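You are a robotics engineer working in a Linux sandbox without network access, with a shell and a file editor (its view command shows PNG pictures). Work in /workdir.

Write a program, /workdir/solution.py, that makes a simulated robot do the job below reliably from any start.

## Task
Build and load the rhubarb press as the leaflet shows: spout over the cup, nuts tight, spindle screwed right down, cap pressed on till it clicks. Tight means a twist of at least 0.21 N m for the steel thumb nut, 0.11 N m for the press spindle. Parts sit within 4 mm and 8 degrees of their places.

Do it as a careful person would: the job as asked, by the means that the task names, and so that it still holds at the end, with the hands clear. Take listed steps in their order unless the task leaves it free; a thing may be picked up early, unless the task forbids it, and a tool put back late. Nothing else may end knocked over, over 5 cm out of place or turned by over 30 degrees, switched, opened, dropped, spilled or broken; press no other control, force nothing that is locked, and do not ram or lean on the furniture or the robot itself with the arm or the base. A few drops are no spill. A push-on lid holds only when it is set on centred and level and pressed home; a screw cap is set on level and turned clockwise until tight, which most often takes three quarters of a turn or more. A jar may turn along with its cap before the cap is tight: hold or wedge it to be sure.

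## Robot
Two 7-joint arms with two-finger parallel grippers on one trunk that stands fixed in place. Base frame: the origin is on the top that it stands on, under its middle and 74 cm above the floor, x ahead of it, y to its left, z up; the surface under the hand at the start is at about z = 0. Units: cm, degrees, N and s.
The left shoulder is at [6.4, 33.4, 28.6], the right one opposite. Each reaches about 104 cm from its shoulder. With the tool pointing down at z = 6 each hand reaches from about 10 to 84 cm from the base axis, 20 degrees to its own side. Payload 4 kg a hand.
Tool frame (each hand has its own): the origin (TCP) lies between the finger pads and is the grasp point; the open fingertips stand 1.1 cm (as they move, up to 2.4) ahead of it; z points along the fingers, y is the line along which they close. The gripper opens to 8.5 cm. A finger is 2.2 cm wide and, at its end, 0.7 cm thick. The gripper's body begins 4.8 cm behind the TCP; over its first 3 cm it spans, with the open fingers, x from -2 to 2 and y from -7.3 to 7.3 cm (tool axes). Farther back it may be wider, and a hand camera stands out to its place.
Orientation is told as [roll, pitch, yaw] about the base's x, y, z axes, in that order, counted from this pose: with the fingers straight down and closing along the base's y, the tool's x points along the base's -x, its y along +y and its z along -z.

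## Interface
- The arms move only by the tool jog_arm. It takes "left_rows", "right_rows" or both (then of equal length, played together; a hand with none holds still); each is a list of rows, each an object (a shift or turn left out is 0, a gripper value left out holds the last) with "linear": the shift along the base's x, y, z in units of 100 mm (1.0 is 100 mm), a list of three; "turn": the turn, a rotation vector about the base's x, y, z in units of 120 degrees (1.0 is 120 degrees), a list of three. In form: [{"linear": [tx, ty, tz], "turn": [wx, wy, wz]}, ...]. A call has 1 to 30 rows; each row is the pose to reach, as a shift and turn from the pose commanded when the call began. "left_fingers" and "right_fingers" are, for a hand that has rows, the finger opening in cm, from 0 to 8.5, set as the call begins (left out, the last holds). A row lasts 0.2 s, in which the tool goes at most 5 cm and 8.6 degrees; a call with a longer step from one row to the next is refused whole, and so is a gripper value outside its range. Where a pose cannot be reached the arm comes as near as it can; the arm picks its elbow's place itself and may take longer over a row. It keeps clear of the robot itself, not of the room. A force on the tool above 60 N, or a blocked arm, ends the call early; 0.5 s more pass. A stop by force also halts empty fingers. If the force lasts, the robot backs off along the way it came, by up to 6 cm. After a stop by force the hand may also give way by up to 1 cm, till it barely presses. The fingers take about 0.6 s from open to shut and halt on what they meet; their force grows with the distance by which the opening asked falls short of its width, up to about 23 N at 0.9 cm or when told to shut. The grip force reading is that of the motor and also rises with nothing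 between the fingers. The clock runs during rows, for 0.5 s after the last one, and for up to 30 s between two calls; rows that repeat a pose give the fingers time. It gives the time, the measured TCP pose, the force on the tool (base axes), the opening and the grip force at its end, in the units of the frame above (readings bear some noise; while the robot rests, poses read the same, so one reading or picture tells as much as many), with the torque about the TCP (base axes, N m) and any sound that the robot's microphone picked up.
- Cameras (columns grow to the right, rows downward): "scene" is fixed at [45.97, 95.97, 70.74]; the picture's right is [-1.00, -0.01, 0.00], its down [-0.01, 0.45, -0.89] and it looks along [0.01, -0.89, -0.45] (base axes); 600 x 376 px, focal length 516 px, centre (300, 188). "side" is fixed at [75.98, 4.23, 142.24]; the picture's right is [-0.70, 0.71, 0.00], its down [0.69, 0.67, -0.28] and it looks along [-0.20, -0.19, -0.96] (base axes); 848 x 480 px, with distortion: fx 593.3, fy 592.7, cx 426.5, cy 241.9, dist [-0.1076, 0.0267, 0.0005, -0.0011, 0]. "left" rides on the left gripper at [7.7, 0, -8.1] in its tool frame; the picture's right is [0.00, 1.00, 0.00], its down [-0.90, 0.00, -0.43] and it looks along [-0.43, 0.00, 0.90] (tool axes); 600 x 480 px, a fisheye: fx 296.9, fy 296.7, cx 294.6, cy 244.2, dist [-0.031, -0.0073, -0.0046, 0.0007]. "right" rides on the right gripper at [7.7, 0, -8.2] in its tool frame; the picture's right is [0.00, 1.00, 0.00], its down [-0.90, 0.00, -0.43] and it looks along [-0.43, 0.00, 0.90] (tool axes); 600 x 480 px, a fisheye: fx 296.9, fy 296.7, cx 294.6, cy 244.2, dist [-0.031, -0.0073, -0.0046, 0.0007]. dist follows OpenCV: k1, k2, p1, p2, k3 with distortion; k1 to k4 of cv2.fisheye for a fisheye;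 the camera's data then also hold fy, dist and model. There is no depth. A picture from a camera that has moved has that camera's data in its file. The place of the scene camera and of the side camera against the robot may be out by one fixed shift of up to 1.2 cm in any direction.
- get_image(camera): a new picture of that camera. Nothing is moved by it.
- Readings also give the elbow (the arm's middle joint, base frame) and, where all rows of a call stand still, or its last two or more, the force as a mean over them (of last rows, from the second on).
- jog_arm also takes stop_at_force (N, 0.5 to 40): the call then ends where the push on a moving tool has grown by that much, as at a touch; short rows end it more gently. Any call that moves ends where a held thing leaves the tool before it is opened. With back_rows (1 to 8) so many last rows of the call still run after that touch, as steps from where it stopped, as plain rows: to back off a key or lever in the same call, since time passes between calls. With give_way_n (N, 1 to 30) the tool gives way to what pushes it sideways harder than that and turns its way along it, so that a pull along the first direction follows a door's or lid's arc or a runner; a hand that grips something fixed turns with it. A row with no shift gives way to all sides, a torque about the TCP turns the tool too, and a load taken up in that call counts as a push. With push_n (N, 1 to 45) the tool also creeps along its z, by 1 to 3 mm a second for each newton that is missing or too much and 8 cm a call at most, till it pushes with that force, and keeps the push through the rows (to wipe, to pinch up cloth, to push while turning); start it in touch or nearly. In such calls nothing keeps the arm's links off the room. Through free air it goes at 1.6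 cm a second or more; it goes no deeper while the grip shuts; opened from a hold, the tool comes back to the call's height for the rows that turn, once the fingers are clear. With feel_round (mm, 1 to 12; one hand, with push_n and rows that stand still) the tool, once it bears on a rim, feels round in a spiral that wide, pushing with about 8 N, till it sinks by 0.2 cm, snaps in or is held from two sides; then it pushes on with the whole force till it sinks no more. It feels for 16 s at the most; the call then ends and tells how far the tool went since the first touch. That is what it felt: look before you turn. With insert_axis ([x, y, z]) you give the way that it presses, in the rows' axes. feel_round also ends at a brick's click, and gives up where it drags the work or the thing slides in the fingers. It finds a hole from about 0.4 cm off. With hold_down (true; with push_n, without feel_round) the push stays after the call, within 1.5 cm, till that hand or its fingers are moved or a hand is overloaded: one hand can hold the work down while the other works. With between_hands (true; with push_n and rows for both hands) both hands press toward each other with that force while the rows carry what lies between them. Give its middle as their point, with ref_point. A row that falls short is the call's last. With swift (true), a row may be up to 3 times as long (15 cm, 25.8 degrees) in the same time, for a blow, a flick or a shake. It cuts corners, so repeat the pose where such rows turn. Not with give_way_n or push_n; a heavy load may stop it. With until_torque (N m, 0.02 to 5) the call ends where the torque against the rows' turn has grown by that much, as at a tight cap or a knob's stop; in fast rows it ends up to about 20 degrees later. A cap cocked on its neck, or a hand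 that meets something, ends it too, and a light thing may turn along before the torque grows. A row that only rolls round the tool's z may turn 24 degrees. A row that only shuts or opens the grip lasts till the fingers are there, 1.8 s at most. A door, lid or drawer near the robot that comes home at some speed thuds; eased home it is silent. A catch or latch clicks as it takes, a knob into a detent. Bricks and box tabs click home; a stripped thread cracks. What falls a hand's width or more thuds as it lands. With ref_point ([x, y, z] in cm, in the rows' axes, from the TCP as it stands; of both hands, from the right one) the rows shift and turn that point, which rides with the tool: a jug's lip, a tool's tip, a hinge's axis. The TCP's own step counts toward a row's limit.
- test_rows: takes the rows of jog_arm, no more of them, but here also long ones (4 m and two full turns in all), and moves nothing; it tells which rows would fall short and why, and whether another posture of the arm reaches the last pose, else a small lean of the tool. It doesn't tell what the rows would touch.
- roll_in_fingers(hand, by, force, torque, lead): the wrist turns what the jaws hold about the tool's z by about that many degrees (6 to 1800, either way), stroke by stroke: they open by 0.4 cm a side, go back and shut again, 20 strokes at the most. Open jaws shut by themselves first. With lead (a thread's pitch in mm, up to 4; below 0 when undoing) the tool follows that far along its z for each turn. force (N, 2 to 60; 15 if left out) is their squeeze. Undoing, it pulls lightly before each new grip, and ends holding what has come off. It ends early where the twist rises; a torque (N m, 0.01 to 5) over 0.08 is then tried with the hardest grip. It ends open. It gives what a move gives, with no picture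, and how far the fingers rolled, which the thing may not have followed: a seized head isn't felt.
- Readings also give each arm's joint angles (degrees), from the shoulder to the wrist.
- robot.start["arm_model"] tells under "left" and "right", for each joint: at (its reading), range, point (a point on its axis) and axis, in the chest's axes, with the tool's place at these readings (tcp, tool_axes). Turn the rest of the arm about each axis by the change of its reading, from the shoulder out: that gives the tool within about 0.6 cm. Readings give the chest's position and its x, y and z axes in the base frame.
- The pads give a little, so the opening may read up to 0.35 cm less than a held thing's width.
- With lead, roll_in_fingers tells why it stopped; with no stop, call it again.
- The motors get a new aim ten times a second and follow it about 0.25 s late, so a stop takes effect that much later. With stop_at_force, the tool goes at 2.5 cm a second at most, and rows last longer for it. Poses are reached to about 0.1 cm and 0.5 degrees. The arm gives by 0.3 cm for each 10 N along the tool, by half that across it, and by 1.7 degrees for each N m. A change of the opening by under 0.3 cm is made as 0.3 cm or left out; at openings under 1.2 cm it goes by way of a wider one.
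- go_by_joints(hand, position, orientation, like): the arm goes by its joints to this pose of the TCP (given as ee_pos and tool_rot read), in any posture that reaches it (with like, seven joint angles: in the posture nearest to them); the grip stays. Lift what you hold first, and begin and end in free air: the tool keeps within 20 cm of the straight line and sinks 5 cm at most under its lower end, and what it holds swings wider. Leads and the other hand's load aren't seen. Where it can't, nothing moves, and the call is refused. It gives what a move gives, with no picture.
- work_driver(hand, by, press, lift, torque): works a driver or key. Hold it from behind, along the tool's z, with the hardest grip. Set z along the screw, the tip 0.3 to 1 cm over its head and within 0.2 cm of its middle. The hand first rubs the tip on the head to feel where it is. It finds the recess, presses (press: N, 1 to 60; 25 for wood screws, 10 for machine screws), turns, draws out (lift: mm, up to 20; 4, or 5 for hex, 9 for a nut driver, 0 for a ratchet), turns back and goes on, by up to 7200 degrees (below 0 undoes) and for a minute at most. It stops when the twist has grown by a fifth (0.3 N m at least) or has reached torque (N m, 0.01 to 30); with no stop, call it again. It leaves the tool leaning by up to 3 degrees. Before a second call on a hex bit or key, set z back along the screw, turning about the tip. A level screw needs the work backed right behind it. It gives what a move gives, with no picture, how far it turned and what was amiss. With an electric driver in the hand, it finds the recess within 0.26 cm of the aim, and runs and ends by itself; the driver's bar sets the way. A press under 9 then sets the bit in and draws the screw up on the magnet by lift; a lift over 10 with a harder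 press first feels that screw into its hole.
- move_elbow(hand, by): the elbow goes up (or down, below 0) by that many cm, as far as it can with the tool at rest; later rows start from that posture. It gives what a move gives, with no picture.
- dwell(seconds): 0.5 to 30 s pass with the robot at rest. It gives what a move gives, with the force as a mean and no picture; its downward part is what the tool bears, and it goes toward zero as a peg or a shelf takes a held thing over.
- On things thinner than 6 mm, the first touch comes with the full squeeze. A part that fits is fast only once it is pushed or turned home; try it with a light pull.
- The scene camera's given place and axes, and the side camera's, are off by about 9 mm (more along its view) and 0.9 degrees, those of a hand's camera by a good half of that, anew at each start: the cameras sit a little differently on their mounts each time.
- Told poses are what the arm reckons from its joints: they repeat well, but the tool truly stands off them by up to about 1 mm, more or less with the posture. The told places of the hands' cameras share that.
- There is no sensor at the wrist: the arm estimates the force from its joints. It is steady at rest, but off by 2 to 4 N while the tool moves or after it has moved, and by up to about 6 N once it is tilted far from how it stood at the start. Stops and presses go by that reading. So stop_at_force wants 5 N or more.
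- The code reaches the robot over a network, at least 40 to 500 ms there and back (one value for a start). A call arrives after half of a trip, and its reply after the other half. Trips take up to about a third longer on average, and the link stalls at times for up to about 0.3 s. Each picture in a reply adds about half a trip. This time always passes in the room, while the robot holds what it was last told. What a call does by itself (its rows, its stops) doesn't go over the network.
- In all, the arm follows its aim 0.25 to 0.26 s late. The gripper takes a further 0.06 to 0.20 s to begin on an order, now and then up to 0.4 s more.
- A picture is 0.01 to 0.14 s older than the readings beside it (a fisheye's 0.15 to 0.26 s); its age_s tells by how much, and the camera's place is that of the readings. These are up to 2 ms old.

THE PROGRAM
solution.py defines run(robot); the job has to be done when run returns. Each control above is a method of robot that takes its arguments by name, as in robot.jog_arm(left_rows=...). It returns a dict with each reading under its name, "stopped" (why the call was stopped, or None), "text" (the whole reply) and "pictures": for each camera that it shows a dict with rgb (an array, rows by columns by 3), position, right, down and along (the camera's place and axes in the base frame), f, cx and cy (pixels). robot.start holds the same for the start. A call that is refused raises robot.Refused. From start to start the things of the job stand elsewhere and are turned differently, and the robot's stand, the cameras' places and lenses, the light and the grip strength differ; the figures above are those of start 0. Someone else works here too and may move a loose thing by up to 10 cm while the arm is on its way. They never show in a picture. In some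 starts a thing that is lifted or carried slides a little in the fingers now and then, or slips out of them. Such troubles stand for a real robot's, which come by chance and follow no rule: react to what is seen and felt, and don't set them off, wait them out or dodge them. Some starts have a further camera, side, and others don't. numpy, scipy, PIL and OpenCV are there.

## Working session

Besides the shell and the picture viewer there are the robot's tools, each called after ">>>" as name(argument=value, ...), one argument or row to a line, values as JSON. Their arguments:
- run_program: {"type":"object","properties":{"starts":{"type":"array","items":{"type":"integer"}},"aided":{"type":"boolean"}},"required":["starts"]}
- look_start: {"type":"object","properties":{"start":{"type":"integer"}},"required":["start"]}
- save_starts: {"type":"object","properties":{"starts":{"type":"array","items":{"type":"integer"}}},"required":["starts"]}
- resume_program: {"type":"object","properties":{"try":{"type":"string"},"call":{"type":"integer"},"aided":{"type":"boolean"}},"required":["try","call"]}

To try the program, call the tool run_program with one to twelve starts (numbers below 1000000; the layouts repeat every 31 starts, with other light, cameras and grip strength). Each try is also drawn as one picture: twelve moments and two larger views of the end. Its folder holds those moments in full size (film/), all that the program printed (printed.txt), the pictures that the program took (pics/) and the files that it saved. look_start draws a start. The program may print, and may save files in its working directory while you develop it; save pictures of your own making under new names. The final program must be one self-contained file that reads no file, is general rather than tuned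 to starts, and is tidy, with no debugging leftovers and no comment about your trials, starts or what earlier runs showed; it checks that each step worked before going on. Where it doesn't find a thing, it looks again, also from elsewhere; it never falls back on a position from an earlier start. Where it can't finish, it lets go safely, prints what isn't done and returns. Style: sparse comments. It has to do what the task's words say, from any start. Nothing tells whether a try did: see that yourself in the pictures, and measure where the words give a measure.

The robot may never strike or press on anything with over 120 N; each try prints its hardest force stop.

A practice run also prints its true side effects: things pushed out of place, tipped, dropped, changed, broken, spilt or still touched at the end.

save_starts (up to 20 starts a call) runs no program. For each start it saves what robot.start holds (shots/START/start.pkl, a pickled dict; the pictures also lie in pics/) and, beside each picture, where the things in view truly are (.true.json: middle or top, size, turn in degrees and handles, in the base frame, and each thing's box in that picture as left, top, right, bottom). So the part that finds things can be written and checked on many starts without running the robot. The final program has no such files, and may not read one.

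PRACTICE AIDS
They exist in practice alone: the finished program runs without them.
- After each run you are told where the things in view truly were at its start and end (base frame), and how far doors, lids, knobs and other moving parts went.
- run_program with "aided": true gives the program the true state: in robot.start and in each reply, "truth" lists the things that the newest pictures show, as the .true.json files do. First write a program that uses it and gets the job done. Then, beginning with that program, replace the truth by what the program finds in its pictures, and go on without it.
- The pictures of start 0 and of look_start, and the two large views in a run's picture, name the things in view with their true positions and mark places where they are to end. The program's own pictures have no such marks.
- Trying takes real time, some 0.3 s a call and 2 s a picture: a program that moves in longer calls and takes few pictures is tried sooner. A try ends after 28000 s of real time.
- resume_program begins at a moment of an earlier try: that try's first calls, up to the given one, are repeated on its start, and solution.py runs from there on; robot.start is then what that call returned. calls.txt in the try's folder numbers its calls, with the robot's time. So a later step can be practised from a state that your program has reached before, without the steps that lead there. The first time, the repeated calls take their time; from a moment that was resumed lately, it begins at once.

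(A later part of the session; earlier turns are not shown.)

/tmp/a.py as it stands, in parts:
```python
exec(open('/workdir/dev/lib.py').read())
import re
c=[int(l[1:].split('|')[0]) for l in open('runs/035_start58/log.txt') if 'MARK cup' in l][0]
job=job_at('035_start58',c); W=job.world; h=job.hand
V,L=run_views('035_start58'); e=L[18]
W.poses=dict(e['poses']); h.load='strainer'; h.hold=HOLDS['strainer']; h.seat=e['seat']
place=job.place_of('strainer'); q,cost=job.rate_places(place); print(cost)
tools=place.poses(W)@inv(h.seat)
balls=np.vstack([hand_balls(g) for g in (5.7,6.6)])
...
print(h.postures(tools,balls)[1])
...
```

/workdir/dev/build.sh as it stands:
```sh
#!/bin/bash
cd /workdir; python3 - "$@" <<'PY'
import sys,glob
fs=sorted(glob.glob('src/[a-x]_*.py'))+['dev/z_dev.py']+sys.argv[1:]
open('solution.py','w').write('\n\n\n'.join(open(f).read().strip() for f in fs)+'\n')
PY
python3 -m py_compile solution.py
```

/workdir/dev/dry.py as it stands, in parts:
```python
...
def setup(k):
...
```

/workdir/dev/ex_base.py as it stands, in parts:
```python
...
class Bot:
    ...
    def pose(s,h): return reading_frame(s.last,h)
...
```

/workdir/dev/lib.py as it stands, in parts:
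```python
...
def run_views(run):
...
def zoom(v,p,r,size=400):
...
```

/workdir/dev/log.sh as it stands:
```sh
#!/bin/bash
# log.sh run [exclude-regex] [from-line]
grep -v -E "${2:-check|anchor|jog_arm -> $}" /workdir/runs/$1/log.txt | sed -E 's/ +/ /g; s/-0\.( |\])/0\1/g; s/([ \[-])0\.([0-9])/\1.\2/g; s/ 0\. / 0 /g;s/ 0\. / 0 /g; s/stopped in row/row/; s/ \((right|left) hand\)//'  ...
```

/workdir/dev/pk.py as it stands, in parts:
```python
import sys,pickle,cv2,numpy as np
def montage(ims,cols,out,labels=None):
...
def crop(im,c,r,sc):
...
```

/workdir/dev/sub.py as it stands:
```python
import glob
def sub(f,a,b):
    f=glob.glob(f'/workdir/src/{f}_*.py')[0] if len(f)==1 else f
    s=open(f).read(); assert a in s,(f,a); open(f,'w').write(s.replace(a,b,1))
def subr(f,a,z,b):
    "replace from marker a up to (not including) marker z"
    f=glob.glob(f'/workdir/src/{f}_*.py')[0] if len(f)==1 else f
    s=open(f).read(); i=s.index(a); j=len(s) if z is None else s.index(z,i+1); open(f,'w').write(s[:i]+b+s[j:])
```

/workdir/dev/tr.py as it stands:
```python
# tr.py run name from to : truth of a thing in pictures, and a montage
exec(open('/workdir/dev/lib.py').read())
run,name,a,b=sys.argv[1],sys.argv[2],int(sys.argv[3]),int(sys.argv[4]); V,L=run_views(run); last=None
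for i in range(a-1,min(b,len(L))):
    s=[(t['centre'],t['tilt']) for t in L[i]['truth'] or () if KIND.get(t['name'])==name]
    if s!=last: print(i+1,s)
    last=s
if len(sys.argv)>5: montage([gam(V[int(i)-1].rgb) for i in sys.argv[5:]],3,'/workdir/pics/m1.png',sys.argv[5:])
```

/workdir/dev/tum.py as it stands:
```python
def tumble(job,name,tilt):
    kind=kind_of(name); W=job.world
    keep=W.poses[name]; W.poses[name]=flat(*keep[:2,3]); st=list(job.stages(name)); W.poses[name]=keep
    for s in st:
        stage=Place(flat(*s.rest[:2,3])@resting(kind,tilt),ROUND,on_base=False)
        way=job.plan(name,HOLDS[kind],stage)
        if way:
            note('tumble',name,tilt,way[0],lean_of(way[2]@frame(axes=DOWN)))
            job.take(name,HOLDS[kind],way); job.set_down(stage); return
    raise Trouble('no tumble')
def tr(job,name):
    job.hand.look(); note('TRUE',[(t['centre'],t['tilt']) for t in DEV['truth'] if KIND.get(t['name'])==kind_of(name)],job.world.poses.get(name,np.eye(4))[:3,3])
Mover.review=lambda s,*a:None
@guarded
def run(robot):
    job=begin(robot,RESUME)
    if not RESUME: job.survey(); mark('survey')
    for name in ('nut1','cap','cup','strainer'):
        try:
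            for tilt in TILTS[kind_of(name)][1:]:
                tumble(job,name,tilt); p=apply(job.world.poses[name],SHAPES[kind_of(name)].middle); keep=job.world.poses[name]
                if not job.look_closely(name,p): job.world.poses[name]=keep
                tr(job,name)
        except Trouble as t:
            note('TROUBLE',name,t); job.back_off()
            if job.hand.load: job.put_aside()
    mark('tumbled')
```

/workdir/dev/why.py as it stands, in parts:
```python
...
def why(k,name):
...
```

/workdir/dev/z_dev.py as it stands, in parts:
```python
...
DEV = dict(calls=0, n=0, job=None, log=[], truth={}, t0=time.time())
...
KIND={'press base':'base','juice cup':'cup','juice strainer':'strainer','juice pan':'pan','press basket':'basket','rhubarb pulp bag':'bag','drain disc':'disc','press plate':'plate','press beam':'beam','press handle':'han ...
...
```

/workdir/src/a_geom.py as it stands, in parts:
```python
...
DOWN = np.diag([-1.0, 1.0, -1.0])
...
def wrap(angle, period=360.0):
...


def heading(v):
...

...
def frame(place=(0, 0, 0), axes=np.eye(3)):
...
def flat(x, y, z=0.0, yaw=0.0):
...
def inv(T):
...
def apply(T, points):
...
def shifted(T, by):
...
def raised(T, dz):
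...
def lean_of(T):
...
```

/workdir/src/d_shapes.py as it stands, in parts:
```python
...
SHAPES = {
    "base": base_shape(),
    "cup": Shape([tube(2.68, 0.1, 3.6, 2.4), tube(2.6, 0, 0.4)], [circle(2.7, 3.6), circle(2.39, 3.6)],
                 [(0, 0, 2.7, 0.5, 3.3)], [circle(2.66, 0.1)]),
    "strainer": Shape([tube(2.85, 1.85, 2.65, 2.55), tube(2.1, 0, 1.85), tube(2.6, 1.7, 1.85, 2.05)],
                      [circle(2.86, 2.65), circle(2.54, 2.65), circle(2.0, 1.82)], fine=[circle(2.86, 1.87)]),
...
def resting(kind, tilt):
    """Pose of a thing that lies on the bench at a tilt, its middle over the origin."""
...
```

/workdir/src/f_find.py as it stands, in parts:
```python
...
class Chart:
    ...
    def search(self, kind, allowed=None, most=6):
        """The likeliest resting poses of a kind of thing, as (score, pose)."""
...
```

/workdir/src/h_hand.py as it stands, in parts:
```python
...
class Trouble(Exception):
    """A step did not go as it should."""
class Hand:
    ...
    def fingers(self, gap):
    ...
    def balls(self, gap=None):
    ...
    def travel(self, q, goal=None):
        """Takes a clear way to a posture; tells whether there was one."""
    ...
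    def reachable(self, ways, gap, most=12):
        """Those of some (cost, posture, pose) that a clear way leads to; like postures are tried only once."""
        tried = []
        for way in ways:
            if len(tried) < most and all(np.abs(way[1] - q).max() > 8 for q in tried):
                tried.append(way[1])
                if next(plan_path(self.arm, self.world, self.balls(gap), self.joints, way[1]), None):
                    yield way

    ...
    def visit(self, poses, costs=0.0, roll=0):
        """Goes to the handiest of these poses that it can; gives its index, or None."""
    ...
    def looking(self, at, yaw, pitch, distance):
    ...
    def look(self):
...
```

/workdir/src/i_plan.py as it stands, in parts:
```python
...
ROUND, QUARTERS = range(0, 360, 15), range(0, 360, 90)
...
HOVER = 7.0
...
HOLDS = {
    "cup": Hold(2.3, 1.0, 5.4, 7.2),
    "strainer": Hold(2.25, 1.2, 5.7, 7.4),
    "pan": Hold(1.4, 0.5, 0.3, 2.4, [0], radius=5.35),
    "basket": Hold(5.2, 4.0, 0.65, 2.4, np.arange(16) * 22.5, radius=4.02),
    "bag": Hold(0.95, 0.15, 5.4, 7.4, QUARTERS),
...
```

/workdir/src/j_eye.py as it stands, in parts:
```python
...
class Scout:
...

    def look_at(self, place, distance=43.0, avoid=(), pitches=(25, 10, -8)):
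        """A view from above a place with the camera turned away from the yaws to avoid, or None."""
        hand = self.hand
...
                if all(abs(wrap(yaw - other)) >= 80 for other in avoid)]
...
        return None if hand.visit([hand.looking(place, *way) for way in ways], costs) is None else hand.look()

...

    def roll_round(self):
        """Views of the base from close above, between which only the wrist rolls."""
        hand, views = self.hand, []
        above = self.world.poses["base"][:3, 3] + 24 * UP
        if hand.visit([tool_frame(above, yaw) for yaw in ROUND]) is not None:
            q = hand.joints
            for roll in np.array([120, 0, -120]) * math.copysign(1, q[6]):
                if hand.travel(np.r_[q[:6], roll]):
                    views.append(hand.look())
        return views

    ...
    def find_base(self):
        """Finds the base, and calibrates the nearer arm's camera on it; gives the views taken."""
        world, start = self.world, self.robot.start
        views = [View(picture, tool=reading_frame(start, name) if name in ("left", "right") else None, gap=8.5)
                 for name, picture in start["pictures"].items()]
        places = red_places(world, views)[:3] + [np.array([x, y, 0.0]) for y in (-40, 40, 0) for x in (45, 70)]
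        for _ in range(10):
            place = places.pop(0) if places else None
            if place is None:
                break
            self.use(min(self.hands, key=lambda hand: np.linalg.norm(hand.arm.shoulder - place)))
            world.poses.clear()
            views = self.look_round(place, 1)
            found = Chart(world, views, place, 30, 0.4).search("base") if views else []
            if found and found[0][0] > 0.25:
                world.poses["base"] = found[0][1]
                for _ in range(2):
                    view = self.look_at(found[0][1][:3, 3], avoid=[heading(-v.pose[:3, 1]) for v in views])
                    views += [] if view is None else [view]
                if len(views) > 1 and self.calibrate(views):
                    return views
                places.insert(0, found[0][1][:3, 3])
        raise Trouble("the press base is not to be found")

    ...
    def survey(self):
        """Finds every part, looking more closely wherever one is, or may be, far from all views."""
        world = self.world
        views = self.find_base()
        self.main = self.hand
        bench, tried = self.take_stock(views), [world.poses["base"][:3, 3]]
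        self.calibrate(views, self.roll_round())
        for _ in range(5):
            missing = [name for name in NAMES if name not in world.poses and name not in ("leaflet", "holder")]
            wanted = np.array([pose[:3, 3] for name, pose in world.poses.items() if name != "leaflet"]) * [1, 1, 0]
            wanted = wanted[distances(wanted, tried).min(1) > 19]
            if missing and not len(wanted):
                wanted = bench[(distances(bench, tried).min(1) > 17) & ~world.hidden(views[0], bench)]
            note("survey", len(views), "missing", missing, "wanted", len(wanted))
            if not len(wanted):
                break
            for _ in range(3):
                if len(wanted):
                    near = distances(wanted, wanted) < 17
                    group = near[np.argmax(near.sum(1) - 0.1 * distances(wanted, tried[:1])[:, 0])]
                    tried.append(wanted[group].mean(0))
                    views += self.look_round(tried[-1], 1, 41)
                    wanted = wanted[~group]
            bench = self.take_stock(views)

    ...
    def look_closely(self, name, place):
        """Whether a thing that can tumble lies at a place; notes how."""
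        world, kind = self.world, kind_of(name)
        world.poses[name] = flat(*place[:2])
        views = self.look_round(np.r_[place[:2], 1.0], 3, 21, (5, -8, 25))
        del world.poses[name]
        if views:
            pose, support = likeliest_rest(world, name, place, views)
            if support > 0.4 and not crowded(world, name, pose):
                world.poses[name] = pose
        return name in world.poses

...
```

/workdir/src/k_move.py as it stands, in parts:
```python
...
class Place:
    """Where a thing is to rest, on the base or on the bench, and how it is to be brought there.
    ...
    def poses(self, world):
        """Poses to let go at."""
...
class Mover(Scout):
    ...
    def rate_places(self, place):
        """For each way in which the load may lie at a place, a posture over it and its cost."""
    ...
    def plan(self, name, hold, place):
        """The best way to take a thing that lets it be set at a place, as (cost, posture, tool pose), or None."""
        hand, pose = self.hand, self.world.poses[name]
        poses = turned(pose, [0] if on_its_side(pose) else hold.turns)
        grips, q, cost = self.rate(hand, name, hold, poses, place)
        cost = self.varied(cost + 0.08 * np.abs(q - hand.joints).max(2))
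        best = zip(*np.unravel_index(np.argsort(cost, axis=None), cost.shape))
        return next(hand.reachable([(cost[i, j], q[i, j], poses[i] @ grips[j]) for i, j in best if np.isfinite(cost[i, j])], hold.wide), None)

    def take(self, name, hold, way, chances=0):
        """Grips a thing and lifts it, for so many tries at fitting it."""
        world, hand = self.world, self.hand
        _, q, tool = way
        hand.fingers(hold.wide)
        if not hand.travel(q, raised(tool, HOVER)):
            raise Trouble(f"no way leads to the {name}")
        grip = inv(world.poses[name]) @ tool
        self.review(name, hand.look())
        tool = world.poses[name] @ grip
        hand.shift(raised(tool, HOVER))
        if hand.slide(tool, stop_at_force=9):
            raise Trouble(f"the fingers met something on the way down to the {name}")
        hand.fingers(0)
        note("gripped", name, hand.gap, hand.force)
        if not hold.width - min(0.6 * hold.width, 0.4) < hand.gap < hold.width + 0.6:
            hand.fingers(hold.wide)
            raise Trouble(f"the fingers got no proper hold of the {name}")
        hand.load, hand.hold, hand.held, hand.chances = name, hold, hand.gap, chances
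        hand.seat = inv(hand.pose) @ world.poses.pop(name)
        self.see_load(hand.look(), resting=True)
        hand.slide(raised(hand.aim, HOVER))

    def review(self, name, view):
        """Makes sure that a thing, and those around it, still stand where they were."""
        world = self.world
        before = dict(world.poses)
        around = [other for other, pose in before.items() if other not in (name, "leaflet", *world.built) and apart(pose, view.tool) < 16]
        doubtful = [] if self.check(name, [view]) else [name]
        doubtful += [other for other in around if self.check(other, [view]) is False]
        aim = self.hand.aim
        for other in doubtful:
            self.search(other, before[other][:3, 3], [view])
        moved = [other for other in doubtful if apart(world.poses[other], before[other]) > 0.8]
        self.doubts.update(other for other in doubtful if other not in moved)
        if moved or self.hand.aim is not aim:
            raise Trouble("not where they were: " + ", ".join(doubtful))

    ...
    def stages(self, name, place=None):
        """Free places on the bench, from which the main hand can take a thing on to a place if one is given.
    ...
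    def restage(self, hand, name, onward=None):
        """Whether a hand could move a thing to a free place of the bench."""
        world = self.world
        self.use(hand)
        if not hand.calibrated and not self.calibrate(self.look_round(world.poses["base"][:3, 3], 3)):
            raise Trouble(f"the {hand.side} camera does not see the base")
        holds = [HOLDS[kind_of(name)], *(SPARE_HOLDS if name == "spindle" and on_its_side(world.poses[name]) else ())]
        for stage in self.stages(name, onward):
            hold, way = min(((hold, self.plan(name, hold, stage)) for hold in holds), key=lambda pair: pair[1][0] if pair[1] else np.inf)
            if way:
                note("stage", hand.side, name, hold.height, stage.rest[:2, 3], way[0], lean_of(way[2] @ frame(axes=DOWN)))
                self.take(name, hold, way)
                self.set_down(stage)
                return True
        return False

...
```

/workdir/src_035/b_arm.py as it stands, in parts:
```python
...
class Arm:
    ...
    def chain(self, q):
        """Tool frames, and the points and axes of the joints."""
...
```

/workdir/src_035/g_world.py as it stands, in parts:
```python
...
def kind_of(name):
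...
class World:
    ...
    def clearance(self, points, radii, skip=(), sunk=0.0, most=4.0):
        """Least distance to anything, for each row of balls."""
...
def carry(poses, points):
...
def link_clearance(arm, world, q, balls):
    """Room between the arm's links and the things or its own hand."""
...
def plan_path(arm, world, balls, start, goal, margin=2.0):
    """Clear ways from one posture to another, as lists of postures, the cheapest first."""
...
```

```bash
cd /workdir && for s in 60 57; do dev/log.sh 036_start$s 'check|anchor|jog_arm -> $|: force$|calib|survey' 1 170; done
```

```text
[26|p11] tumble nut1 90 22.93 40.00
[32|p12] gripped nut1 2.95 [1.9 1.2 2.6]
[33|p13]#1 seat nut1 .58 [-.17 -.05 -.03 -.01 -.02 0 ]
[34|p13] TROUBLE nut1 no way leads to the nut1's place
[37|p14]#2 load nut1 .53 -.02 .64 False
[39|p14] lowered .09 [ .1 1.7 -.8]
[41|p14] tumble cap 90 44.59 40.00
[47|p15] gripped cap 2.16 [2.3 .7 1.8]
[48|p16]#3 seat cap .37 [ .01 .01 0 0 0 0 ]
[49|p16] TROUBLE cap no way leads to the cap's place
[52|p17]#4 load cap .37 -.00 .44 False
[54|p17] lowered .03 [-.2 .4 -.1]
[56|p17] tumble cup 90 19.59 40.00
[62|p18] gripped cup 5.35 [1.3 .7 1.3]
[63|p19]#5 seat cup .56 [-.14 .01 -.05 .01 .03 0 ]
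[64|p19] TROUBLE cup no way leads to the cup's place
[67|p20]#6 load cup .50 -.02 .54 False
[69|p20] lowered .07 [.7 .1 1.8]
[71|p20] tumble strainer 56 8.27 30.00
[77|p21] gripped strainer 5.64 [ 1.6 .3 -.3]
[78|p22]#7 seat strainer .56 [-.16 -.02 -.03 .04 .03 0 ]
[79|p22] TROUBLE strainer no way leads to the strainer's place
[82|p23]#8 load strainer .58 .05 .65 False
[84|p23] lowered .00 [ .9 -.6 0 ]
[86|p23] MARK tumbled 120 s
[23|p10] tumble nut1 90 26.74 40.00
[30|p11] gripped nut1 2.81 [.4 2.6 3.1]
[31|p12]#1 seat nut1 .38 [-.14 -.05 -.01 -.01 0 0 ]
[32|p12] TROUBLE nut1 no way leads to the nut1's place
[37|p13]#2 load nut1 .37 -.00 .64 [ .27 -.04 -.04 .01 -2.52 .02]
[39|p13] lowered .03 [ .6 -4.1 3.1]
[41|p13] tumble cap 90 44.57 40.00
[49|p14] gripped cap 2.16 [ .1 -1.9 3.7]
[50|p15]#3 seat cap .36 [ .01 -.03 0 0 0 0 ]
[51|p15] TROUBLE cap no way leads to the cap's place
[55|p16]#4 load cap .41 -.03 .55 [ .26 0 -.14 -.03 -2.75 0 ]
[57|p16] lowered .21 [-1.8 -3.4 2.8]
[59|p16] tumble cup 90 18.89 40.00
[67|p17] gripped cup 5.32 [-.5 -4.4 4. ]
[68|p18]#5 seat cup .55 [-.07 -.01 .01 .01 .01 0 ]
[69|p18] TROUBLE cup no way leads to the cup's place
[72|p19]#6 load cup .53 -.06 .56 False
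[74|p19] lowered .03 [ 1.4 -3.6 3.2]
[76|p19] tumble strainer 56 7.71 30.00
[82|p20] gripped strainer 5.52 [ 1.4 -3.8 3.9]
[83|p21]#7 seat strainer .67 [-.05 .02 -.01 .02 .06 0 ]
[84|p21] TROUBLE strainer no way leads to the strainer's place
[87|p22]#8 load strainer .64 -.03 .65 False
[89|p22] lowered .05 [-.2 -1.3 2.6]
[91|p22] MARK tumbled 125 s
```

```bash
cd /workdir && cat > /tmp/b.py <<'E'
exec(open('/workdir/dev/why.py').read())
job,r=setup(29); W=job.world; h=job.hand; name='cup'; kind='cup'
s=next(job.stages(name)); stage=Place(flat(*s.rest[:2,3])@resting(kind,90),ROUND,on_base=False)
print(stage.rest)
way=job.plan(name,HOLDS[kind],stage); print(way)
job.take(name,HOLDS[kind],way)
q,c=job.rate_places(stage); print(c, h.joints)
i=c.argmin(); print(q[i])
b=h.balls()
qq=np.linspace(h.joints,q[i],10)
print(W.clearance(carry(h.arm.chain(qq)[0],b[:,:3]),b[:,3]),link_clearance(h.arm,W,qq,b))
print(next(plan_path(h.arm,W,b,h.joints,q[i]),None))
E
python3 /tmp/b.py
```

```text
[[ 0.    0.    1.   21.79]
 [ 0.    1.    0.   12.07]
 [-1.    0.    0.    2.68]
 [ 0.    0.    0.    1.  ]]
(np.float64(19.23278871391638), array([ 27.91,  71.45,   0.19,  33.48,  21.05, 109.16,  33.  ]), array([[  0.38,   0.87,  -0.32,  58.1 ],
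       [  0.66,  -0.5 ,  -0.56, -17.24],
       [ -0.64,   0.  ,  -0.77,   3.14],
       [  0.  ,   0.  ,   0.  ,   1.  ]]))
[inf inf inf inf inf inf inf inf inf inf inf inf inf inf inf inf inf inf inf inf inf inf inf inf] [ 27.91  71.45   0.19  33.48  21.05 109.16  33.  ]
[0. 0. 0. 0. 0. 0. 0.]
[4. 4. 4. 4. 4. 4. 4. 4. 4. 4.] [4. 4. 4. 4. 4. 4. 4. 4. 4. 4.]
[array([0., 0., 0., 0., 0., 0., 0.])]
```

```bash
cd /workdir && cat > /tmp/e.py <<'E'
import sys; sys.path.insert(0,'/workdir/dev')
from sub import *
sub('k','as (cost, posture, tool pose), or None','as (cost, posture, its pose, grip), or None')
sub('k','q[i, j], poses[i] @ grips[j]) for','q[i, j], poses[i], grips[j]) for')
sub('k','''        _, q, tool = way
        hand.fingers(hold.wide)
        if not hand.travel(q, raised(tool, HOVER)):
            raise Trouble(f"no way leads to the {name}")
        grip = inv(world.poses[name]) @ tool
''','''        _, q, world.poses[name], grip = way
        hand.fingers(hold.wide)
        if not hand.travel(q, raised(world.poses[name] @ grip, HOVER)):
            raise Trouble(f"no way leads to the {name}")
''')
sub('k','lean_of(way[2] @ frame','lean_of(way[2] @ way[3] @ frame')
sub('k','lean_of(way[2] @ frame','lean_of(way[2] @ way[3] @ frame')
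sub('/workdir/dev/tum.py','lean_of(way[2]@frame','lean_of(way[2]@way[3]@frame')
sub('k','if moved or self.hand.aim is not aim:','if moved or name in doubtful or self.hand.aim is not aim:')
sub('h','(cost, posture, pose)','(cost, posture, ...)')
E
python3 /tmp/e.py; python3 /tmp/b.py | tail -4;  echo "RESUME=('036_start60',26)" > /tmp/res.py; grep MARK runs/036_start*/log.txt; dev/build.sh dev/tum.py
```

```text
[ 0.    0.     inf   inf   inf   inf   inf   inf   inf   inf   inf 15.21 30.     inf   inf   inf   inf   inf 27.61  0.    0.    0.    0.    0.  ] [ 27.91  71.45   0.19  33.48  21.05 109.16  33.  ]
[ 46.39  60.94  -0.1   65.68 -33.7   92.27 144.35]
[4.   4.   3.89 1.44 1.07 2.99 2.46 3.55 4.   4.  ] [4. 4. 4. 4. 4. 4. 4. 4. 4. 4.]
[array([ 27.91,  69.71,   0.19,  31.85,  21.52, 112.3 ,  34.32]), array([ 46.39,  60.94,  -0.1 ,  65.68, -33.7 ,  92.27, 144.35])]
runs/036_start57/log.txt:[23|p10] MARK survey 51 s
runs/036_start57/log.txt:[91|p22] MARK tumbled 125 s
runs/036_start60/log.txt:[26|p11] MARK survey 58 s
runs/036_start60/log.txt:[86|p23] MARK tumbled 120 s
```

```bash
cd /workdir && echo > /tmp/res.py; dev/build.sh dev/tum.py
```

```text
(no output)
```

>>> run_program(
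  starts=[60],
  aided=true,
)

```text
start 60: the program ran to its end; ended at 376 s after 177 calls; force stops 0; side effects: none; picture: runs/037_start60/film.png
truly, at the start (base frame, cm): press base middle [44.8, -39.6, 9.2], turned -131.0 degrees; juice cup middle [57.6, -17.8, 1.8], turned 61.0 degrees; juice strainer middle [48.3, -0.9, 1.3], turned -127.0 degrees; juice pan middle [70.0, -31.0, 1.1], turned 89.0 degrees; press basket middle [85.6, -47.5, 2.9], turned 158.0 degrees; rhubarb pulp bag middle [62.4, -49.9, 0.9], turned 111.0 degrees; drain disc middle [73.9, -52.2, 0.5], turned -116.0 degrees; rhubarb pulp bag middle [68.7, -61.6, 0.9], turned 64.0 degrees; press plate middle [53.9, -55.3, 1.4], turned 28.0 degrees; press beam middle [23.7, -17.2, 0.9], turned 115.0 degrees; press handle middle [33.7, 0.7, 0.7], turned 114.0 degrees; steel thumb nut middle [41.7, -23.0, 0.8], turned -36.0 degrees; steel thumb nut middle [33.6, -26.7, 0.8], turned -130.0 degrees; press spindle middle [43.3, -12.3, 1.4], turned 41.0 degrees; spindle cap middle [38.4, 6.3, 0.9], turned -154.0 degrees; spindle holder middle [37.5, -16.2, 2.3], turned 135.0 degrees
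truly, at the end (base frame, cm): press base middle [44.8, -39.6, 9.2], turned -131.0 degrees; juice cup middle [17.5, 18.1, 1.8], turned -108.0 degrees; juice strainer middle [41.8, -0.8, 1.3], turned -127.0 degrees; juice pan middle [70.0, -31.0, 1.1], turned 89.0 degrees; press basket middle [85.6, -47.5, 2.9], turned 158.0 degrees; rhubarb pulp bag middle [62.4, -49.9, 0.9], turned 111.0 degrees; drain disc middle [73.9, -52.2, 0.5], turned -116.0 degrees; rhubarb pulp bag middle [68.7, -61.6, 0.9], turned 64.0 degrees; press plate middle [53.9, -55.3, 1.4], turned 28.0 degrees; press beam middle [23.7, -17.2, 0.9], turned 115.0 degrees; press handle middle [33.7, 0.7, 0.7], turned 114.0 degrees; steel thumb nut middle [26.5, 12.1, 0.8], turned -67.0 degrees; steel thumb nut middle [33.6, -26.7, 0.8], turned -130.0 degrees; press spindle middle [43.3, -12.3, 1.4], turned 41.0 degrees; spindle cap middle [47.4, -20.9, 0.9], turned 160.0 degrees; spindle holder middle [37.5, -16.2, 2.3], turned 135.0 degrees
```

```bash
cd /workdir && dev/log.sh 037_start60 'check|anchor|jog_arm -> $|: force$|calib|survey' 1 170
```

```text
[26|p11] tumble nut1 90 22.98 40.00
[32|p12] gripped nut1 2.95 [ 1.7 -.5 1.3]
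[33|p13]#1 seat nut1 .61 [-.01 0 -.01 0 -.02 0 ]
[37|p13] refused it found no way there; nothing moved [ 9.6 34.7 -.7 79.9 36.9 52. -25.2] [ 9.01 21.72 -1.2 108.31 125.19 -68.57 -55.11]
[38|p13] refused it found no way there; nothing moved [ 9.6 34.7 -.7 79.9 36.9 52. -25.2] [ 8.91 25.46 -1.2 137.97 108.12 -53.08 -20.89]
[39|p13] refused it found no way there; nothing moved [ 9.6 34.7 -.7 79.9 36.9 52. -25.2] [ 8.96 28.51 -1.2 129.31 111.96 -54.95 -27.42]
[41|p14]#2 load nut1 .54 -.14 .69 False
[43|p14] lowered .13 [.3 .7 .7]
[51|p17]#3 rests nut1 {0: np.float64(0.4), 90: np.float64(0.46), 180: np.float64(0.37)} [25.8 -3.08 1.45]
[52|p18] TRUE [([25.6, -2.2, 1.4], 90), ([33.6, -26.7, .8], 0)] [25.8 -3.08 1.45]
[52|p18] tumble nut1 180 51.12 30.00
[58|p19] gripped nut1 2.76 [ .9 .3 -1.1]
[59|p20]#4 seat nut1 .63 [ .1 .06 0 0 0 0 ]
[65|p21]#5 load nut1 .65 -.24 .68 False
[67|p21] lowered .43 [1.7 .6 .9]
[77|p24]#6 rests nut1 {0: np.float64(0.61), 90: np.float64(0.44), 180: np.float64(0.68)} [26.62 12.26 1.6 ]
[78|p25] TRUE [([26.5, 12.1, .8], 180), ([33.6, -26.7, .8], 0)] [26.62 12.26 1.6 ]
[78|p25] tumble cap 90 42.94 40.00
[84|p26] gripped cap 2.21 [.3 1.3 3. ]
[85|p27]#7 seat cap .49 [ .08 .04 .01 0 .01 0 ]
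[89|p28]#8 load cap .45 -.11 .48 False
[91|p28] lowered .14 [ 1.7 .8 -1.4]
[99|p31]#9 rests cap {0: np.float64(0.45), 90: np.float64(0.67), 180: np.float64(0.42)} [27.3 -3.03 1.08]
[100|p32] TRUE [([26.7, -3.0, 1.1], 87)] [27.3 -3.03 1.08]
[100|p32] tumble cap 180 57.03 30.00
[106|p33] gripped cap 2.16 [ 1.1 -.5 -1.1]
[107|p34]#10 seat cap .48 [-.21 -.09 -.01 0 0 0 ]
[111|p35]#11 load cap .45 .03 .63 [-.08 .06 -.15 -.11 -1.3 .01]
[113|p35] lowered .06 [-.9 1.3 .3]
[121|p38]#12 rests cap {0: np.float64(0.61), 90: np.float64(0.4), 180: np.float64(0.62)} [ 47.48 -20.9 1.4 ]
[122|p39] TRUE [([47.4, -20.9, .9], 0)] [ 47.48 -20.9 1.4 ]
[122|p39] tumble cup 90 18.96 40.00
[128|p40] gripped cup 5.35 [-.7 -.6 -.1]
[129|p41]#13 seat cup .74 [-.02 -.01 -.04 0 0 0 ]
[133|p42]#14 load cup .86 -.03 .87 False
[135|p42] lowered .00 [.6 1. .1]
[143|p45]#15 rests cup {0: np.float64(0.25), 90: np.float64(0.76), 180: np.float64(0.27)} [21.61 1.05 2.68]
[144|p46] TRUE [([20.0, 1.8, 2.7], 90)] [21.61 1.05 2.68]
[144|p46] tumble cup 180 19.71 40.00
[150|p47] gripped cup 5.35 [ 2.3 .3 -.2]
[151|p48]#16 seat cup .59 [ .06 -.04 -.03 0 .03 0 ]
[156|p49]#17 load cup .65 -.22 .61 False
[158|p49] lowered .46 [3.1 1.7 .2]
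[168|p52]#18 rests cup {0: np.float64(0.66), 90: np.float64(0.3), 180: np.float64(0.62)} [17.59 18.18 0 ]
[169|p53] TRUE [([17.5, 18.1, 1.8], 0)] [17.59 18.18 0 ]
[169|p53] tumble strainer 56 9.77 30.00
[175|p54] gripped strainer .00 [.1 .5 .5]
[176|p54] TROUBLE strainer the fingers got no proper hold of the strainer
[177|p54] MARK tumbled 209 s
```

```bash
cd /workdir && cat > /tmp/a.py <<'E'
exec(open('/workdir/dev/lib.py').read())
V,L=run_views('037_start60'); ims=[]; lab=[]
for ids,p,r in (((15,16,17),(25.6,-2.2,1.4),2.6),((22,23,24),(26.5,12.1,.8),2.6),((29,30,31),(26.7,-3,1.1),2.2),((36,37,38),(47.4,-20.9,.9),2.2),((43,44,45),(20,1.8,2.7),4.5),((50,51,52),(17.5,18.1,1.8),4.5)):
    for i in ids: ims.append(zoom(V[i-1],np.array(p),r,250)[0]); lab.append(str(i))
montage(ims,6,'/workdir/pics/m1.png',lab)
E
python3 /tmp/a.py
```

```text
(no output)
```

View /workdir/pics/m1.png

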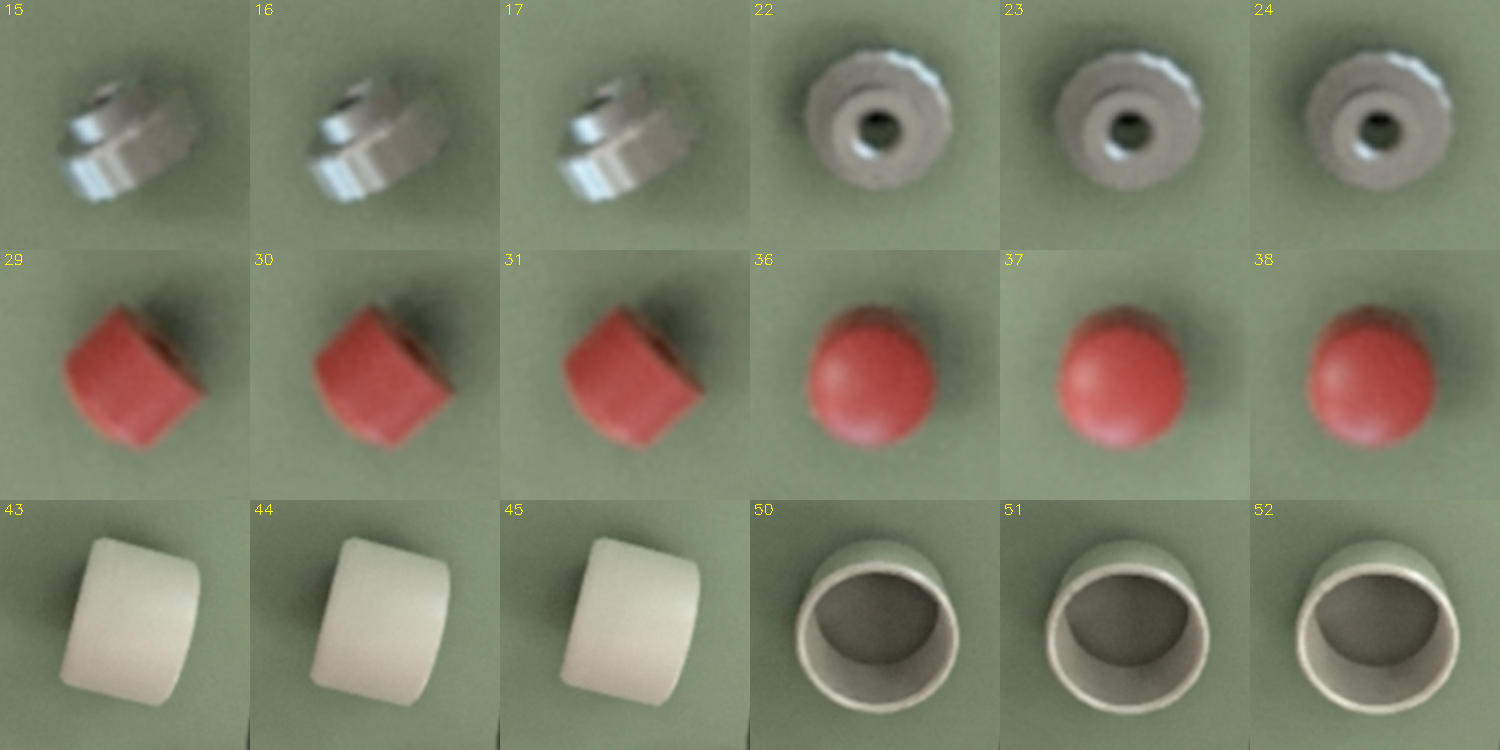

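```bash
cd /workdir && cat > /tmp/a.py <<'E'
exec(open('/workdir/dev/lib.py').read())
for run in ('037_start60','035_start35','035_start58'):
  V,L=run_views(run)
  print([(round(heading(-v.tool[:3,0])),round(heading(-v.pose[:3,1])),round(lean_of(v.tool@frame(axes=DOWN))),*np.round(v.pose[:3,3]).astype(int).tolist()) for v in V[:4]])
E
python3 /tmp/a.py
```

```text
[(30, -150, 25, 46, -39, 43), (30, -150, 25, 47, -42, 43), (30, -150, 25, 47, -42, 43), (49, -131, 0, 42, -47, 32)]
[(-45, 135, 25, 43, 45, 43), (-45, 135, 25, 45, 45, 43), (-45, 135, 25, 45, 45, 43), (-43, 136, 0, 40, 50, 32)]
[(30, -150, 25, 50, -35, 43), (30, -150, 25, 48, -34, 43), (30, -150, 25, 48, -34, 43), (58, -122, 0, 44, -41, 32)]
```

```bash
cd /workdir && cat > /tmp/e.py <<'E'
import sys; sys.path.insert(0,'/workdir/dev')
from sub import *
subr('j','    def look_at(self','    def roll_round','''    def look_at(self, place, earlier=(), distance=43.0, pitches=(25, 10, -8)):
        """A list with one view from above a place, turned well away from the earlier ones, or with none."""
        hand = self.hand
        ways = [(yaw, pitch, distance + more) for yaw in ROUND for pitch in pitches for more in (0, 6)
                if all(abs(wrap(yaw - heading(-view.tool[:3, 0]))) >= 80 for view in earlier)]
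        costs = np.array([16 * pitches.index(pitch) + 3 * (far - distance) for _, pitch, far in ways])
        return [] if hand.visit([hand.looking(place, *way) for way in ways], costs) is None else [hand.look()]

    def look_round(self, place, count, *how):
        views = []
        for _ in range(count):
            views += self.look_at(place, views, *how)
        return views

''')
sub('j','''                    view = self.look_at(found[0][1][:3, 3], avoid=[heading(-v.pose[:3, 1]) for v in views])
                    views += [] if view is None else [view]
''','''                    views += self.look_at(found[0][1][:3, 3], views)
''')
sub('j','views = self.look_round(place, 1)','views = self.look_at(place)')
sub('j','self.look_round(tried[-1], 1, 41)','self.look_at(tried[-1], (), 41)')
sub('j','3, 21, (5, -8, 25))','3, 20, (-8, 5, 25))')
sub('/workdir/dev/tum.py','''                if not job.look_closely(name,p): job.world.poses[name]=keep
''','''                job.look_closely(name,p); job.world.poses[name]=keep
''')
sub('/workdir/dev/tum.py','''    for name in ('nut1','cap','cup','strainer'):''','''    for name in ('strainer','nut1','cap','cup'):''')
sub('/workdir/dev/tum.py','''job.world.poses.get(name,np.eye(4))[:3,3])''','''job.world.poses.get(name,np.eye(4))[:3,3])
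    if name in job.world.poses:
        T=job.world.poses[name]; m=apply(T,SHAPES[kind_of(name)].middle); c=min((np.array(t['centre']) for t in DEV['truth'] if KIND.get(t['name'])==kind_of(name)),key=lambda c:np.linalg.norm(c-m))
        if np.linalg.norm(c-m)>.3: job.world.poses[name]=shifted(T,(c-m)*[1,1,0])''')
sub('/workdir/dev/tum.py','''        try:
            for tilt''','''        try:
            job.search(name,job.world.poses[name][:3,3]); tr(job,name)
            for tilt''')
E
python3 /tmp/e.py; dev/build.sh dev/tum.py
```

```text
(no output)
```

>>> run_program(
  starts=[57,38],
  aided=true,
)

```text
start 57: the program ran to its end; ended at 502 s after 205 calls; force stops 0; side effects: none; picture: runs/038_start57/film.png
truly, at the start (base frame, cm): press base middle [54.1, -35.7, 9.2], turned 135.0 degrees; juice cup middle [52.7, -13.3, 1.8], turned 108.0 degrees; juice strainer middle [63.1, -22.8, 1.3], turned -75.0 degrees; juice pan middle [75.8, -43.5, 1.1], turned 137.0 degrees; press basket middle [87.8, -50.0, 2.9], turned 143.0 degrees; rhubarb pulp bag middle [67.7, -54.2, 0.9], turned -137.0 degrees; drain disc middle [73.0, -61.3, 0.5], turned 164.0 degrees; rhubarb pulp bag middle [64.0, -70.3, 0.9], turned -33.0 degrees; press plate middle [57.5, -58.7, 1.4], turned 38.0 degrees; press beam middle [31.7, 1.9, 0.9], turned -45.0 degrees; press handle middle [23.5, -19.9, 0.7], turned -36.0 degrees; steel thumb nut middle [44.5, -23.7, 0.8], turned 127.0 degrees; steel thumb nut middle [33.8, -38.9, 0.8], turned -145.0 degrees; press spindle middle [44.0, -8.7, 1.4], turned 45.0 degrees; spindle cap middle [43.6, 1.8, 0.9], turned 107.0 degrees; rhubarb press leaflet middle [30.9, -61.6, 13.3], turned 131.0 degrees
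truly, at the end (base frame, cm): press base middle [54.1, -35.7, 9.2], turned 135.0 degrees; juice cup middle [14.0, 2.5, 2.7], turned -15.0 degrees; juice strainer middle [43.7, -52.7, 2.0], turned 154.0 degrees; juice pan middle [75.8, -43.5, 1.1], turned 137.0 degrees; press basket middle [87.8, -50.0, 2.9], turned 143.0 degrees; rhubarb pulp bag middle [67.7, -54.2, 0.9], turned -137.0 degrees; drain disc middle [73.0, -61.3, 0.5], turned 164.0 degrees; rhubarb pulp bag middle [64.0, -70.3, 0.9], turned -33.0 degrees; press plate middle [57.5, -58.7, 1.4], turned 38.0 degrees; press beam middle [31.7, 1.9, 0.9], turned -45.0 degrees; press handle middle [23.5, -19.9, 0.7], turned -36.0 degrees; steel thumb nut middle [45.6, -20.1, 0.8], turned -143.0 degrees; steel thumb nut middle [33.8, -38.9, 0.8], turned -145.0 degrees; press spindle middle [44.0, -8.7, 1.4], turned 45.0 degrees; spindle cap middle [21.6, 18.8, 0.9], turned 155.0 degrees; spindle holder middle [37.5, -16.2, 2.3], turned 135.0 degrees

start 38: the program ran to its end; ended at 583 s after 225 calls; force stops 0; side effects: none; picture: runs/038_start38/film.png
truly, at the start (base frame, cm): press base middle [42.0, -37.4, 9.2], turned -55.0 degrees; juice cup middle [53.6, -15.1, 1.8], turned -62.0 degrees; juice strainer middle [23.4, 7.0, 1.3], turned -108.0 degrees; juice pan middle [67.3, -33.5, 1.1], turned -134.0 degrees; press basket middle [90.9, -48.0, 2.9], turned 116.0 degrees; rhubarb pulp bag middle [80.8, -40.6, 0.9], turned 46.0 degrees; drain disc middle [67.2, -55.3, 0.5], turned 44.0 degrees; rhubarb pulp bag middle [60.7, -44.7, 0.9], turned -26.0 degrees; press plate middle [58.9, -60.7, 1.4], turned -160.0 degrees; press beam middle [15.3, -8.4, 0.9], turned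 -165.0 degrees; press handle middle [20.5, -30.3, 0.7], turned 136.0 degrees; steel thumb nut middle [45.0, -12.5, 0.8], turned -89.0 degrees; steel thumb nut middle [34.2, -23.5, 0.8], turned 155.0 degrees; press spindle middle [36.7, -2.3, 1.4], turned -173.0 degrees; spindle cap middle [27.0, -2.1, 0.9], turned 14.0 degrees; rhubarb press leaflet middle [31.5, -60.3, 13.3], turned 135.0 degrees
truly, at the end (base frame, cm): press base middle [42.0, -37.4, 9.2], turned -55.0 degrees; juice cup middle [54.0, -17.5, 1.8], turned 99.0 degrees; juice strainer middle [13.1, 22.2, 1.3], turned -107.0 degrees; juice pan middle [67.3, -33.5, 1.1], turned -134.0 degrees; press basket middle [90.9, -48.0, 2.9], turned 116.0 degrees; rhubarb pulp bag middle [80.8, -40.6, 0.9], turned 46.0 degrees; drain disc middle [67.2, -55.3, 0.5], turned 44.0 degrees; rhubarb pulp bag middle [60.7, -44.7, 0.9], turned -26.0 degrees; press plate middle [58.9, -60.7, 1.4], turned -160.0 degrees; press beam middle [15.3, -8.4, 0.9], turned -165.0 degrees; press handle middle [20.5, -30.3, 0.7], turned 136.0 degrees; steel thumb nut middle [41.8, -17.4, 0.8], turned 127.0 degrees; steel thumb nut middle [34.2, -23.5, 0.8], turned 155.0 degrees; press spindle middle [36.7, -2.3, 1.4], turned -173.0 degrees; spindle cap middle [47.9, -53.4, 0.9], turned -87.0 degrees; spindle holder middle [37.5, -6.2, 2.3], turned 135.0 degrees
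```

```bash
cd /workdir && for s in 57 38; do dev/log.sh 038_start$s 'check|anchor|jog_arm -> $|: force$|survey|seat|load|lowered|search' 1 170 | sed 's/np.float64//g'; done
```

```text
[8|p3] calibrated 3 [-.07 .11 .3 -.32 .29 .31] [ 51.6 -38.21 0 ]
[15|p6] calibrated 6 [-.13 .02 .19 -.47 .33 .17] [ 51.6 -38.19 0 ]
[34|p15]#1 rests strainer {0: (0.82), 56: (0.25), 180: (0.29)} [ 63.01 -22.8 0 ]
[35|p16] TRUE [([63.1, -22.8, 1.3], 0)] [ 63.01 -22.8 0 ]
[35|p16] tumble strainer 56 7.43 30.00
[41|p17] gripped strainer 5.52 [-.5 -.9 .8]
[57|p22]#4 rests strainer {0: (0.2), 56: (0.45), 180: (0.22)} [ 44.5 -53.69 1.74]
[58|p23] TRUE [([43.7, -52.7, 2.0], 53)] [ 44.5 -53.19 1.74]
[58|p23] TROUBLE strainer no tumble
[72|p27]#5 rests nut1 {0: (0.67), 90: (0.29), 180: (0.35)} [ 44.4 -23.69 0 ]
[73|p28] TRUE [([44.5, -23.7, .8], 0), ([33.8, -38.9, .8], 0)] [ 44.4 -23.69 0 ]
[73|p28] tumble nut1 90 24.71 40.00
[79|p29] gripped nut1 2.76 [.2 .4 3.3]
[93|p34]#8 rests nut1 {0: (0.38), 90: (0.54), 180: (0.35)} [ 59.76 -20.19 1.45]
[94|p35] TRUE [([60.1, -20.9, 1.4], 90), ([33.8, -38.9, .8], 0)] [ 59.8 -20.19 1.45]
[94|p35] tumble nut1 180 48.83 40.00
[100|p36] gripped nut1 2.76 [-.3 2.3 1.4]
[115|p41]#11 rests nut1 {0: (0.44), 90: (0.34), 180: (0.52)} [ 45.58 -20.14 1.6 ]
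[116|p42] TRUE [([45.6, -20.1, .8], 180), ([33.8, -38.9, .8], 0)] [ 45.6 -20.19 1.6 ]
[124|p46]#12 rests cap {0: (0.8), 90: (0.41), 180: (0.82)} [43.57 1.77 1.4 ]
[125|p47] TRUE [([43.6, 1.8, .9], 0)] [43.57 1.77 1.4 ]
[125|p47] tumble cap 90 46.17 60.00
[133|p48] gripped cap 2.20 [-.7 -2.5 1.5]
[150|p53]#15 rests cap {0: (0.46), 90: (0.77), 180: (0.46)} [ 60.21 -20.26 1.08]
[151|p54] TRUE [([60.4, -20.8, 1.1], 87)] [ 59.9 -20.19 1.08]
[151|p54] tumble cap 180 52.63 30.00
[157|p55] gripped cap 2.16 [2.2 2.5 1.4]
[173|p60]#18 rests cap {0: (0.79), 90: (0.44), 180: (0.8)} [21.6 18.78 1.4 ]
[174|p61] TRUE [([21.6, 18.8, .9], 0)] [21.6 18.81 1.4 ]
[182|p65]#19 rests cup {0: (0.73), 90: (0.3), 180: (0.6)} [ 52.66 -13.28 0 ]
[183|p66] TRUE [([52.7, -13.3, 1.8], 0)] [ 52.66 -13.28 0 ]
[183|p66] tumble cup 90 19.39 40.00
[189|p67] gripped cup 5.28 [-.1 -2.7 1.4]
[203|p72]#22 rests cup {0: (0.18), 90: (0.64), 180: (0.22)} [13.5 .78 2.68]
[204|p73] TRUE [([14.0, 2.5, 2.7], 90)] [13.8 .81 2.68]
[204|p73] TROUBLE cup no tumble
[205|p73] MARK tumbled 266 s
[9|p3] calibrated 3 [ .02 .18 .61 .35 -.01 .31] [ 44.94 -35.49 0 ]
[16|p6] calibrated 6 [ .02 .09 .53 .26 -.01 .44] [ 44.9 -35.46 0 ]
[34|p15]#1 rests strainer {0: (0.83), 56: (0.28), 180: (0.26)} [23.47 7.06 0 ]
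[35|p16] TRUE [([23.4, 7.0, 1.3], 0)] [23.47 7.06 0 ]
[35|p16] tumble strainer 56 7.35 30.00
[41|p17] gripped strainer 5.68 [-.2 1.2 1.8]
[56|p22]#4 rests strainer {0: (0.21), 56: (0.21), 180: (0.18)} [14.25 21.65 0 ]
[57|p23] TRUE [([13.1, 22.2, 1.3], 0)] [13.8 21.54 1.74]
[57|p23] TROUBLE strainer no tumble
[66|p27]#5 rests nut1 {0: (0.65), 90: (0.31), 180: (0.37)} [ 45.02 -12.54 0 ]
[67|p28] TRUE [([45.0, -12.5, .8], 0), ([34.2, -23.5, .8], 0)] [ 45.02 -12.54 0 ]
[67|p28] tumble nut1 90 22.43 40.00
[73|p29] gripped nut1 2.80 [-.6 .5 3.6]
[89|p34]#8 rests nut1 {0: (0.36), 90: (0.52), 180: (0.4)} [32.14 6.53 1.45]
[90|p35] TRUE [([32.8, 6.2, 1.4], 90), ([34.2, -23.5, .8], 0)] [32.1 6.54 1.45]
[90|p35] tumble nut1 180 47.89 40.00
[96|p36] gripped nut1 2.77 [-.1 1.7 .5]
[111|p41]#11 rests nut1 {0: (0.45), 90: (0.36), 180: (0.53)} [ 41.87 -17.36 1.6 ]
[112|p42] TRUE [([41.8, -17.4, .8], 180), ([34.2, -23.5, .8], 0)] [ 41.9 -17.46 1.6 ]
[120|p46]#12 rests cap {0: (0.75), 90: (0.44), 180: (0.76)} [27.02 -2.05 1.4 ]
[121|p47] TRUE [([27.0, -2.1, .9], 0)] [27.02 -2.05 1.4 ]
[121|p47] tumble cap 90 66.05 60.00
[127|p48] gripped cap 2.21 [-.4 .3 2.9]
[142|p53]#15 rests cap {0: (0.47), 90: (0.74), 180: (0.46)} [28.08 7.79 1.08]
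[143|p54] TRUE [([28.8, 7.3, 1.1], 87)] [29.2 6.54 1.08]
[143|p54] tumble cap 180 99.27 30.00
[149|p55] gripped cap 2.16 [2.3 .6 4.1]
[164|p60]#18 rests cap {0: (0.79), 90: (0.4), 180: (0.79)} [ 47.93 -53.43 0 ]
[165|p61] TRUE [([47.9, -53.4, .9], 0)] [ 47.9 -53.46 1.4 ]
[175|p65]#19 rests cup {0: (0.75), 90: (0.31), 180: (0.6)} [ 53.65 -15.13 0 ]
[176|p66] TRUE [([53.6, -15.1, 1.8], 0)] [ 53.65 -15.13 0 ]
[176|p66] tumble cup 90 19.31 40.00
[182|p67] gripped cup 5.32 [-1.4 1.3 .9]
[198|p72]#22 rests cup {0: (0.23), 90: (0.67), 180: (0.27)} [25.09 3.29 2.68]
[199|p73] TRUE [([26.8, 3.3, 2.7], 90)] [25.1 3.54 2.68]
[199|p73] tumble cup 180 24.50 30.00
[205|p74] gripped cup 5.40 [.2 1.3 .9]
[224|p79]#25 rests cup {0: (0.37), 90: (0.21), 180: (0.55)} [ 54.07 -17.52 3.6 ]
[225|p80] TRUE [([54.0, -17.5, 1.8], 180)] [ 53.9 -17.46 3.6 ]
[225|p80] MARK tumbled 294 s
```

```bash
cd /workdir && cat > /tmp/a.py <<'E'
exec(open('/workdir/dev/lib.py').read())
V,L=run_views('038_start57'); ims=[]; lab=[]
for ids,p,r in (((13,14,15),(63.1,-22.8,1.3),4.2),((20,21,22),(43.7,-52.7,2),4.2),((51,52,53),(60.4,-20.8,1.1),2.2),((56,57,58),(21.6,18.8,.9),2.2),((32,33,34),(60.1,-20.9,1.4),2.4),((70,71,72),(14,2.5,2.7),4.5)):
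    for i in ids: ims.append(zoom(V[i-1],np.array(p) if i not in(56,57) else apply(L[i-1]['tool']@L[i-1]['seat'],[0,0,.7]),r,250)[0]); lab.append(str(i))
montage(ims,6,'/workdir/pics/m1.png',lab)
E
python3 /tmp/a.py; python3 dev/tr.py 038_start57 cap 54 61
```

```text
54 [([60.4, -20.8, 1.1], 87)]
57 [([21.6, 18.8, 8.1], 3)]
58 [([21.6, 18.8, 0.9], 0)]
```

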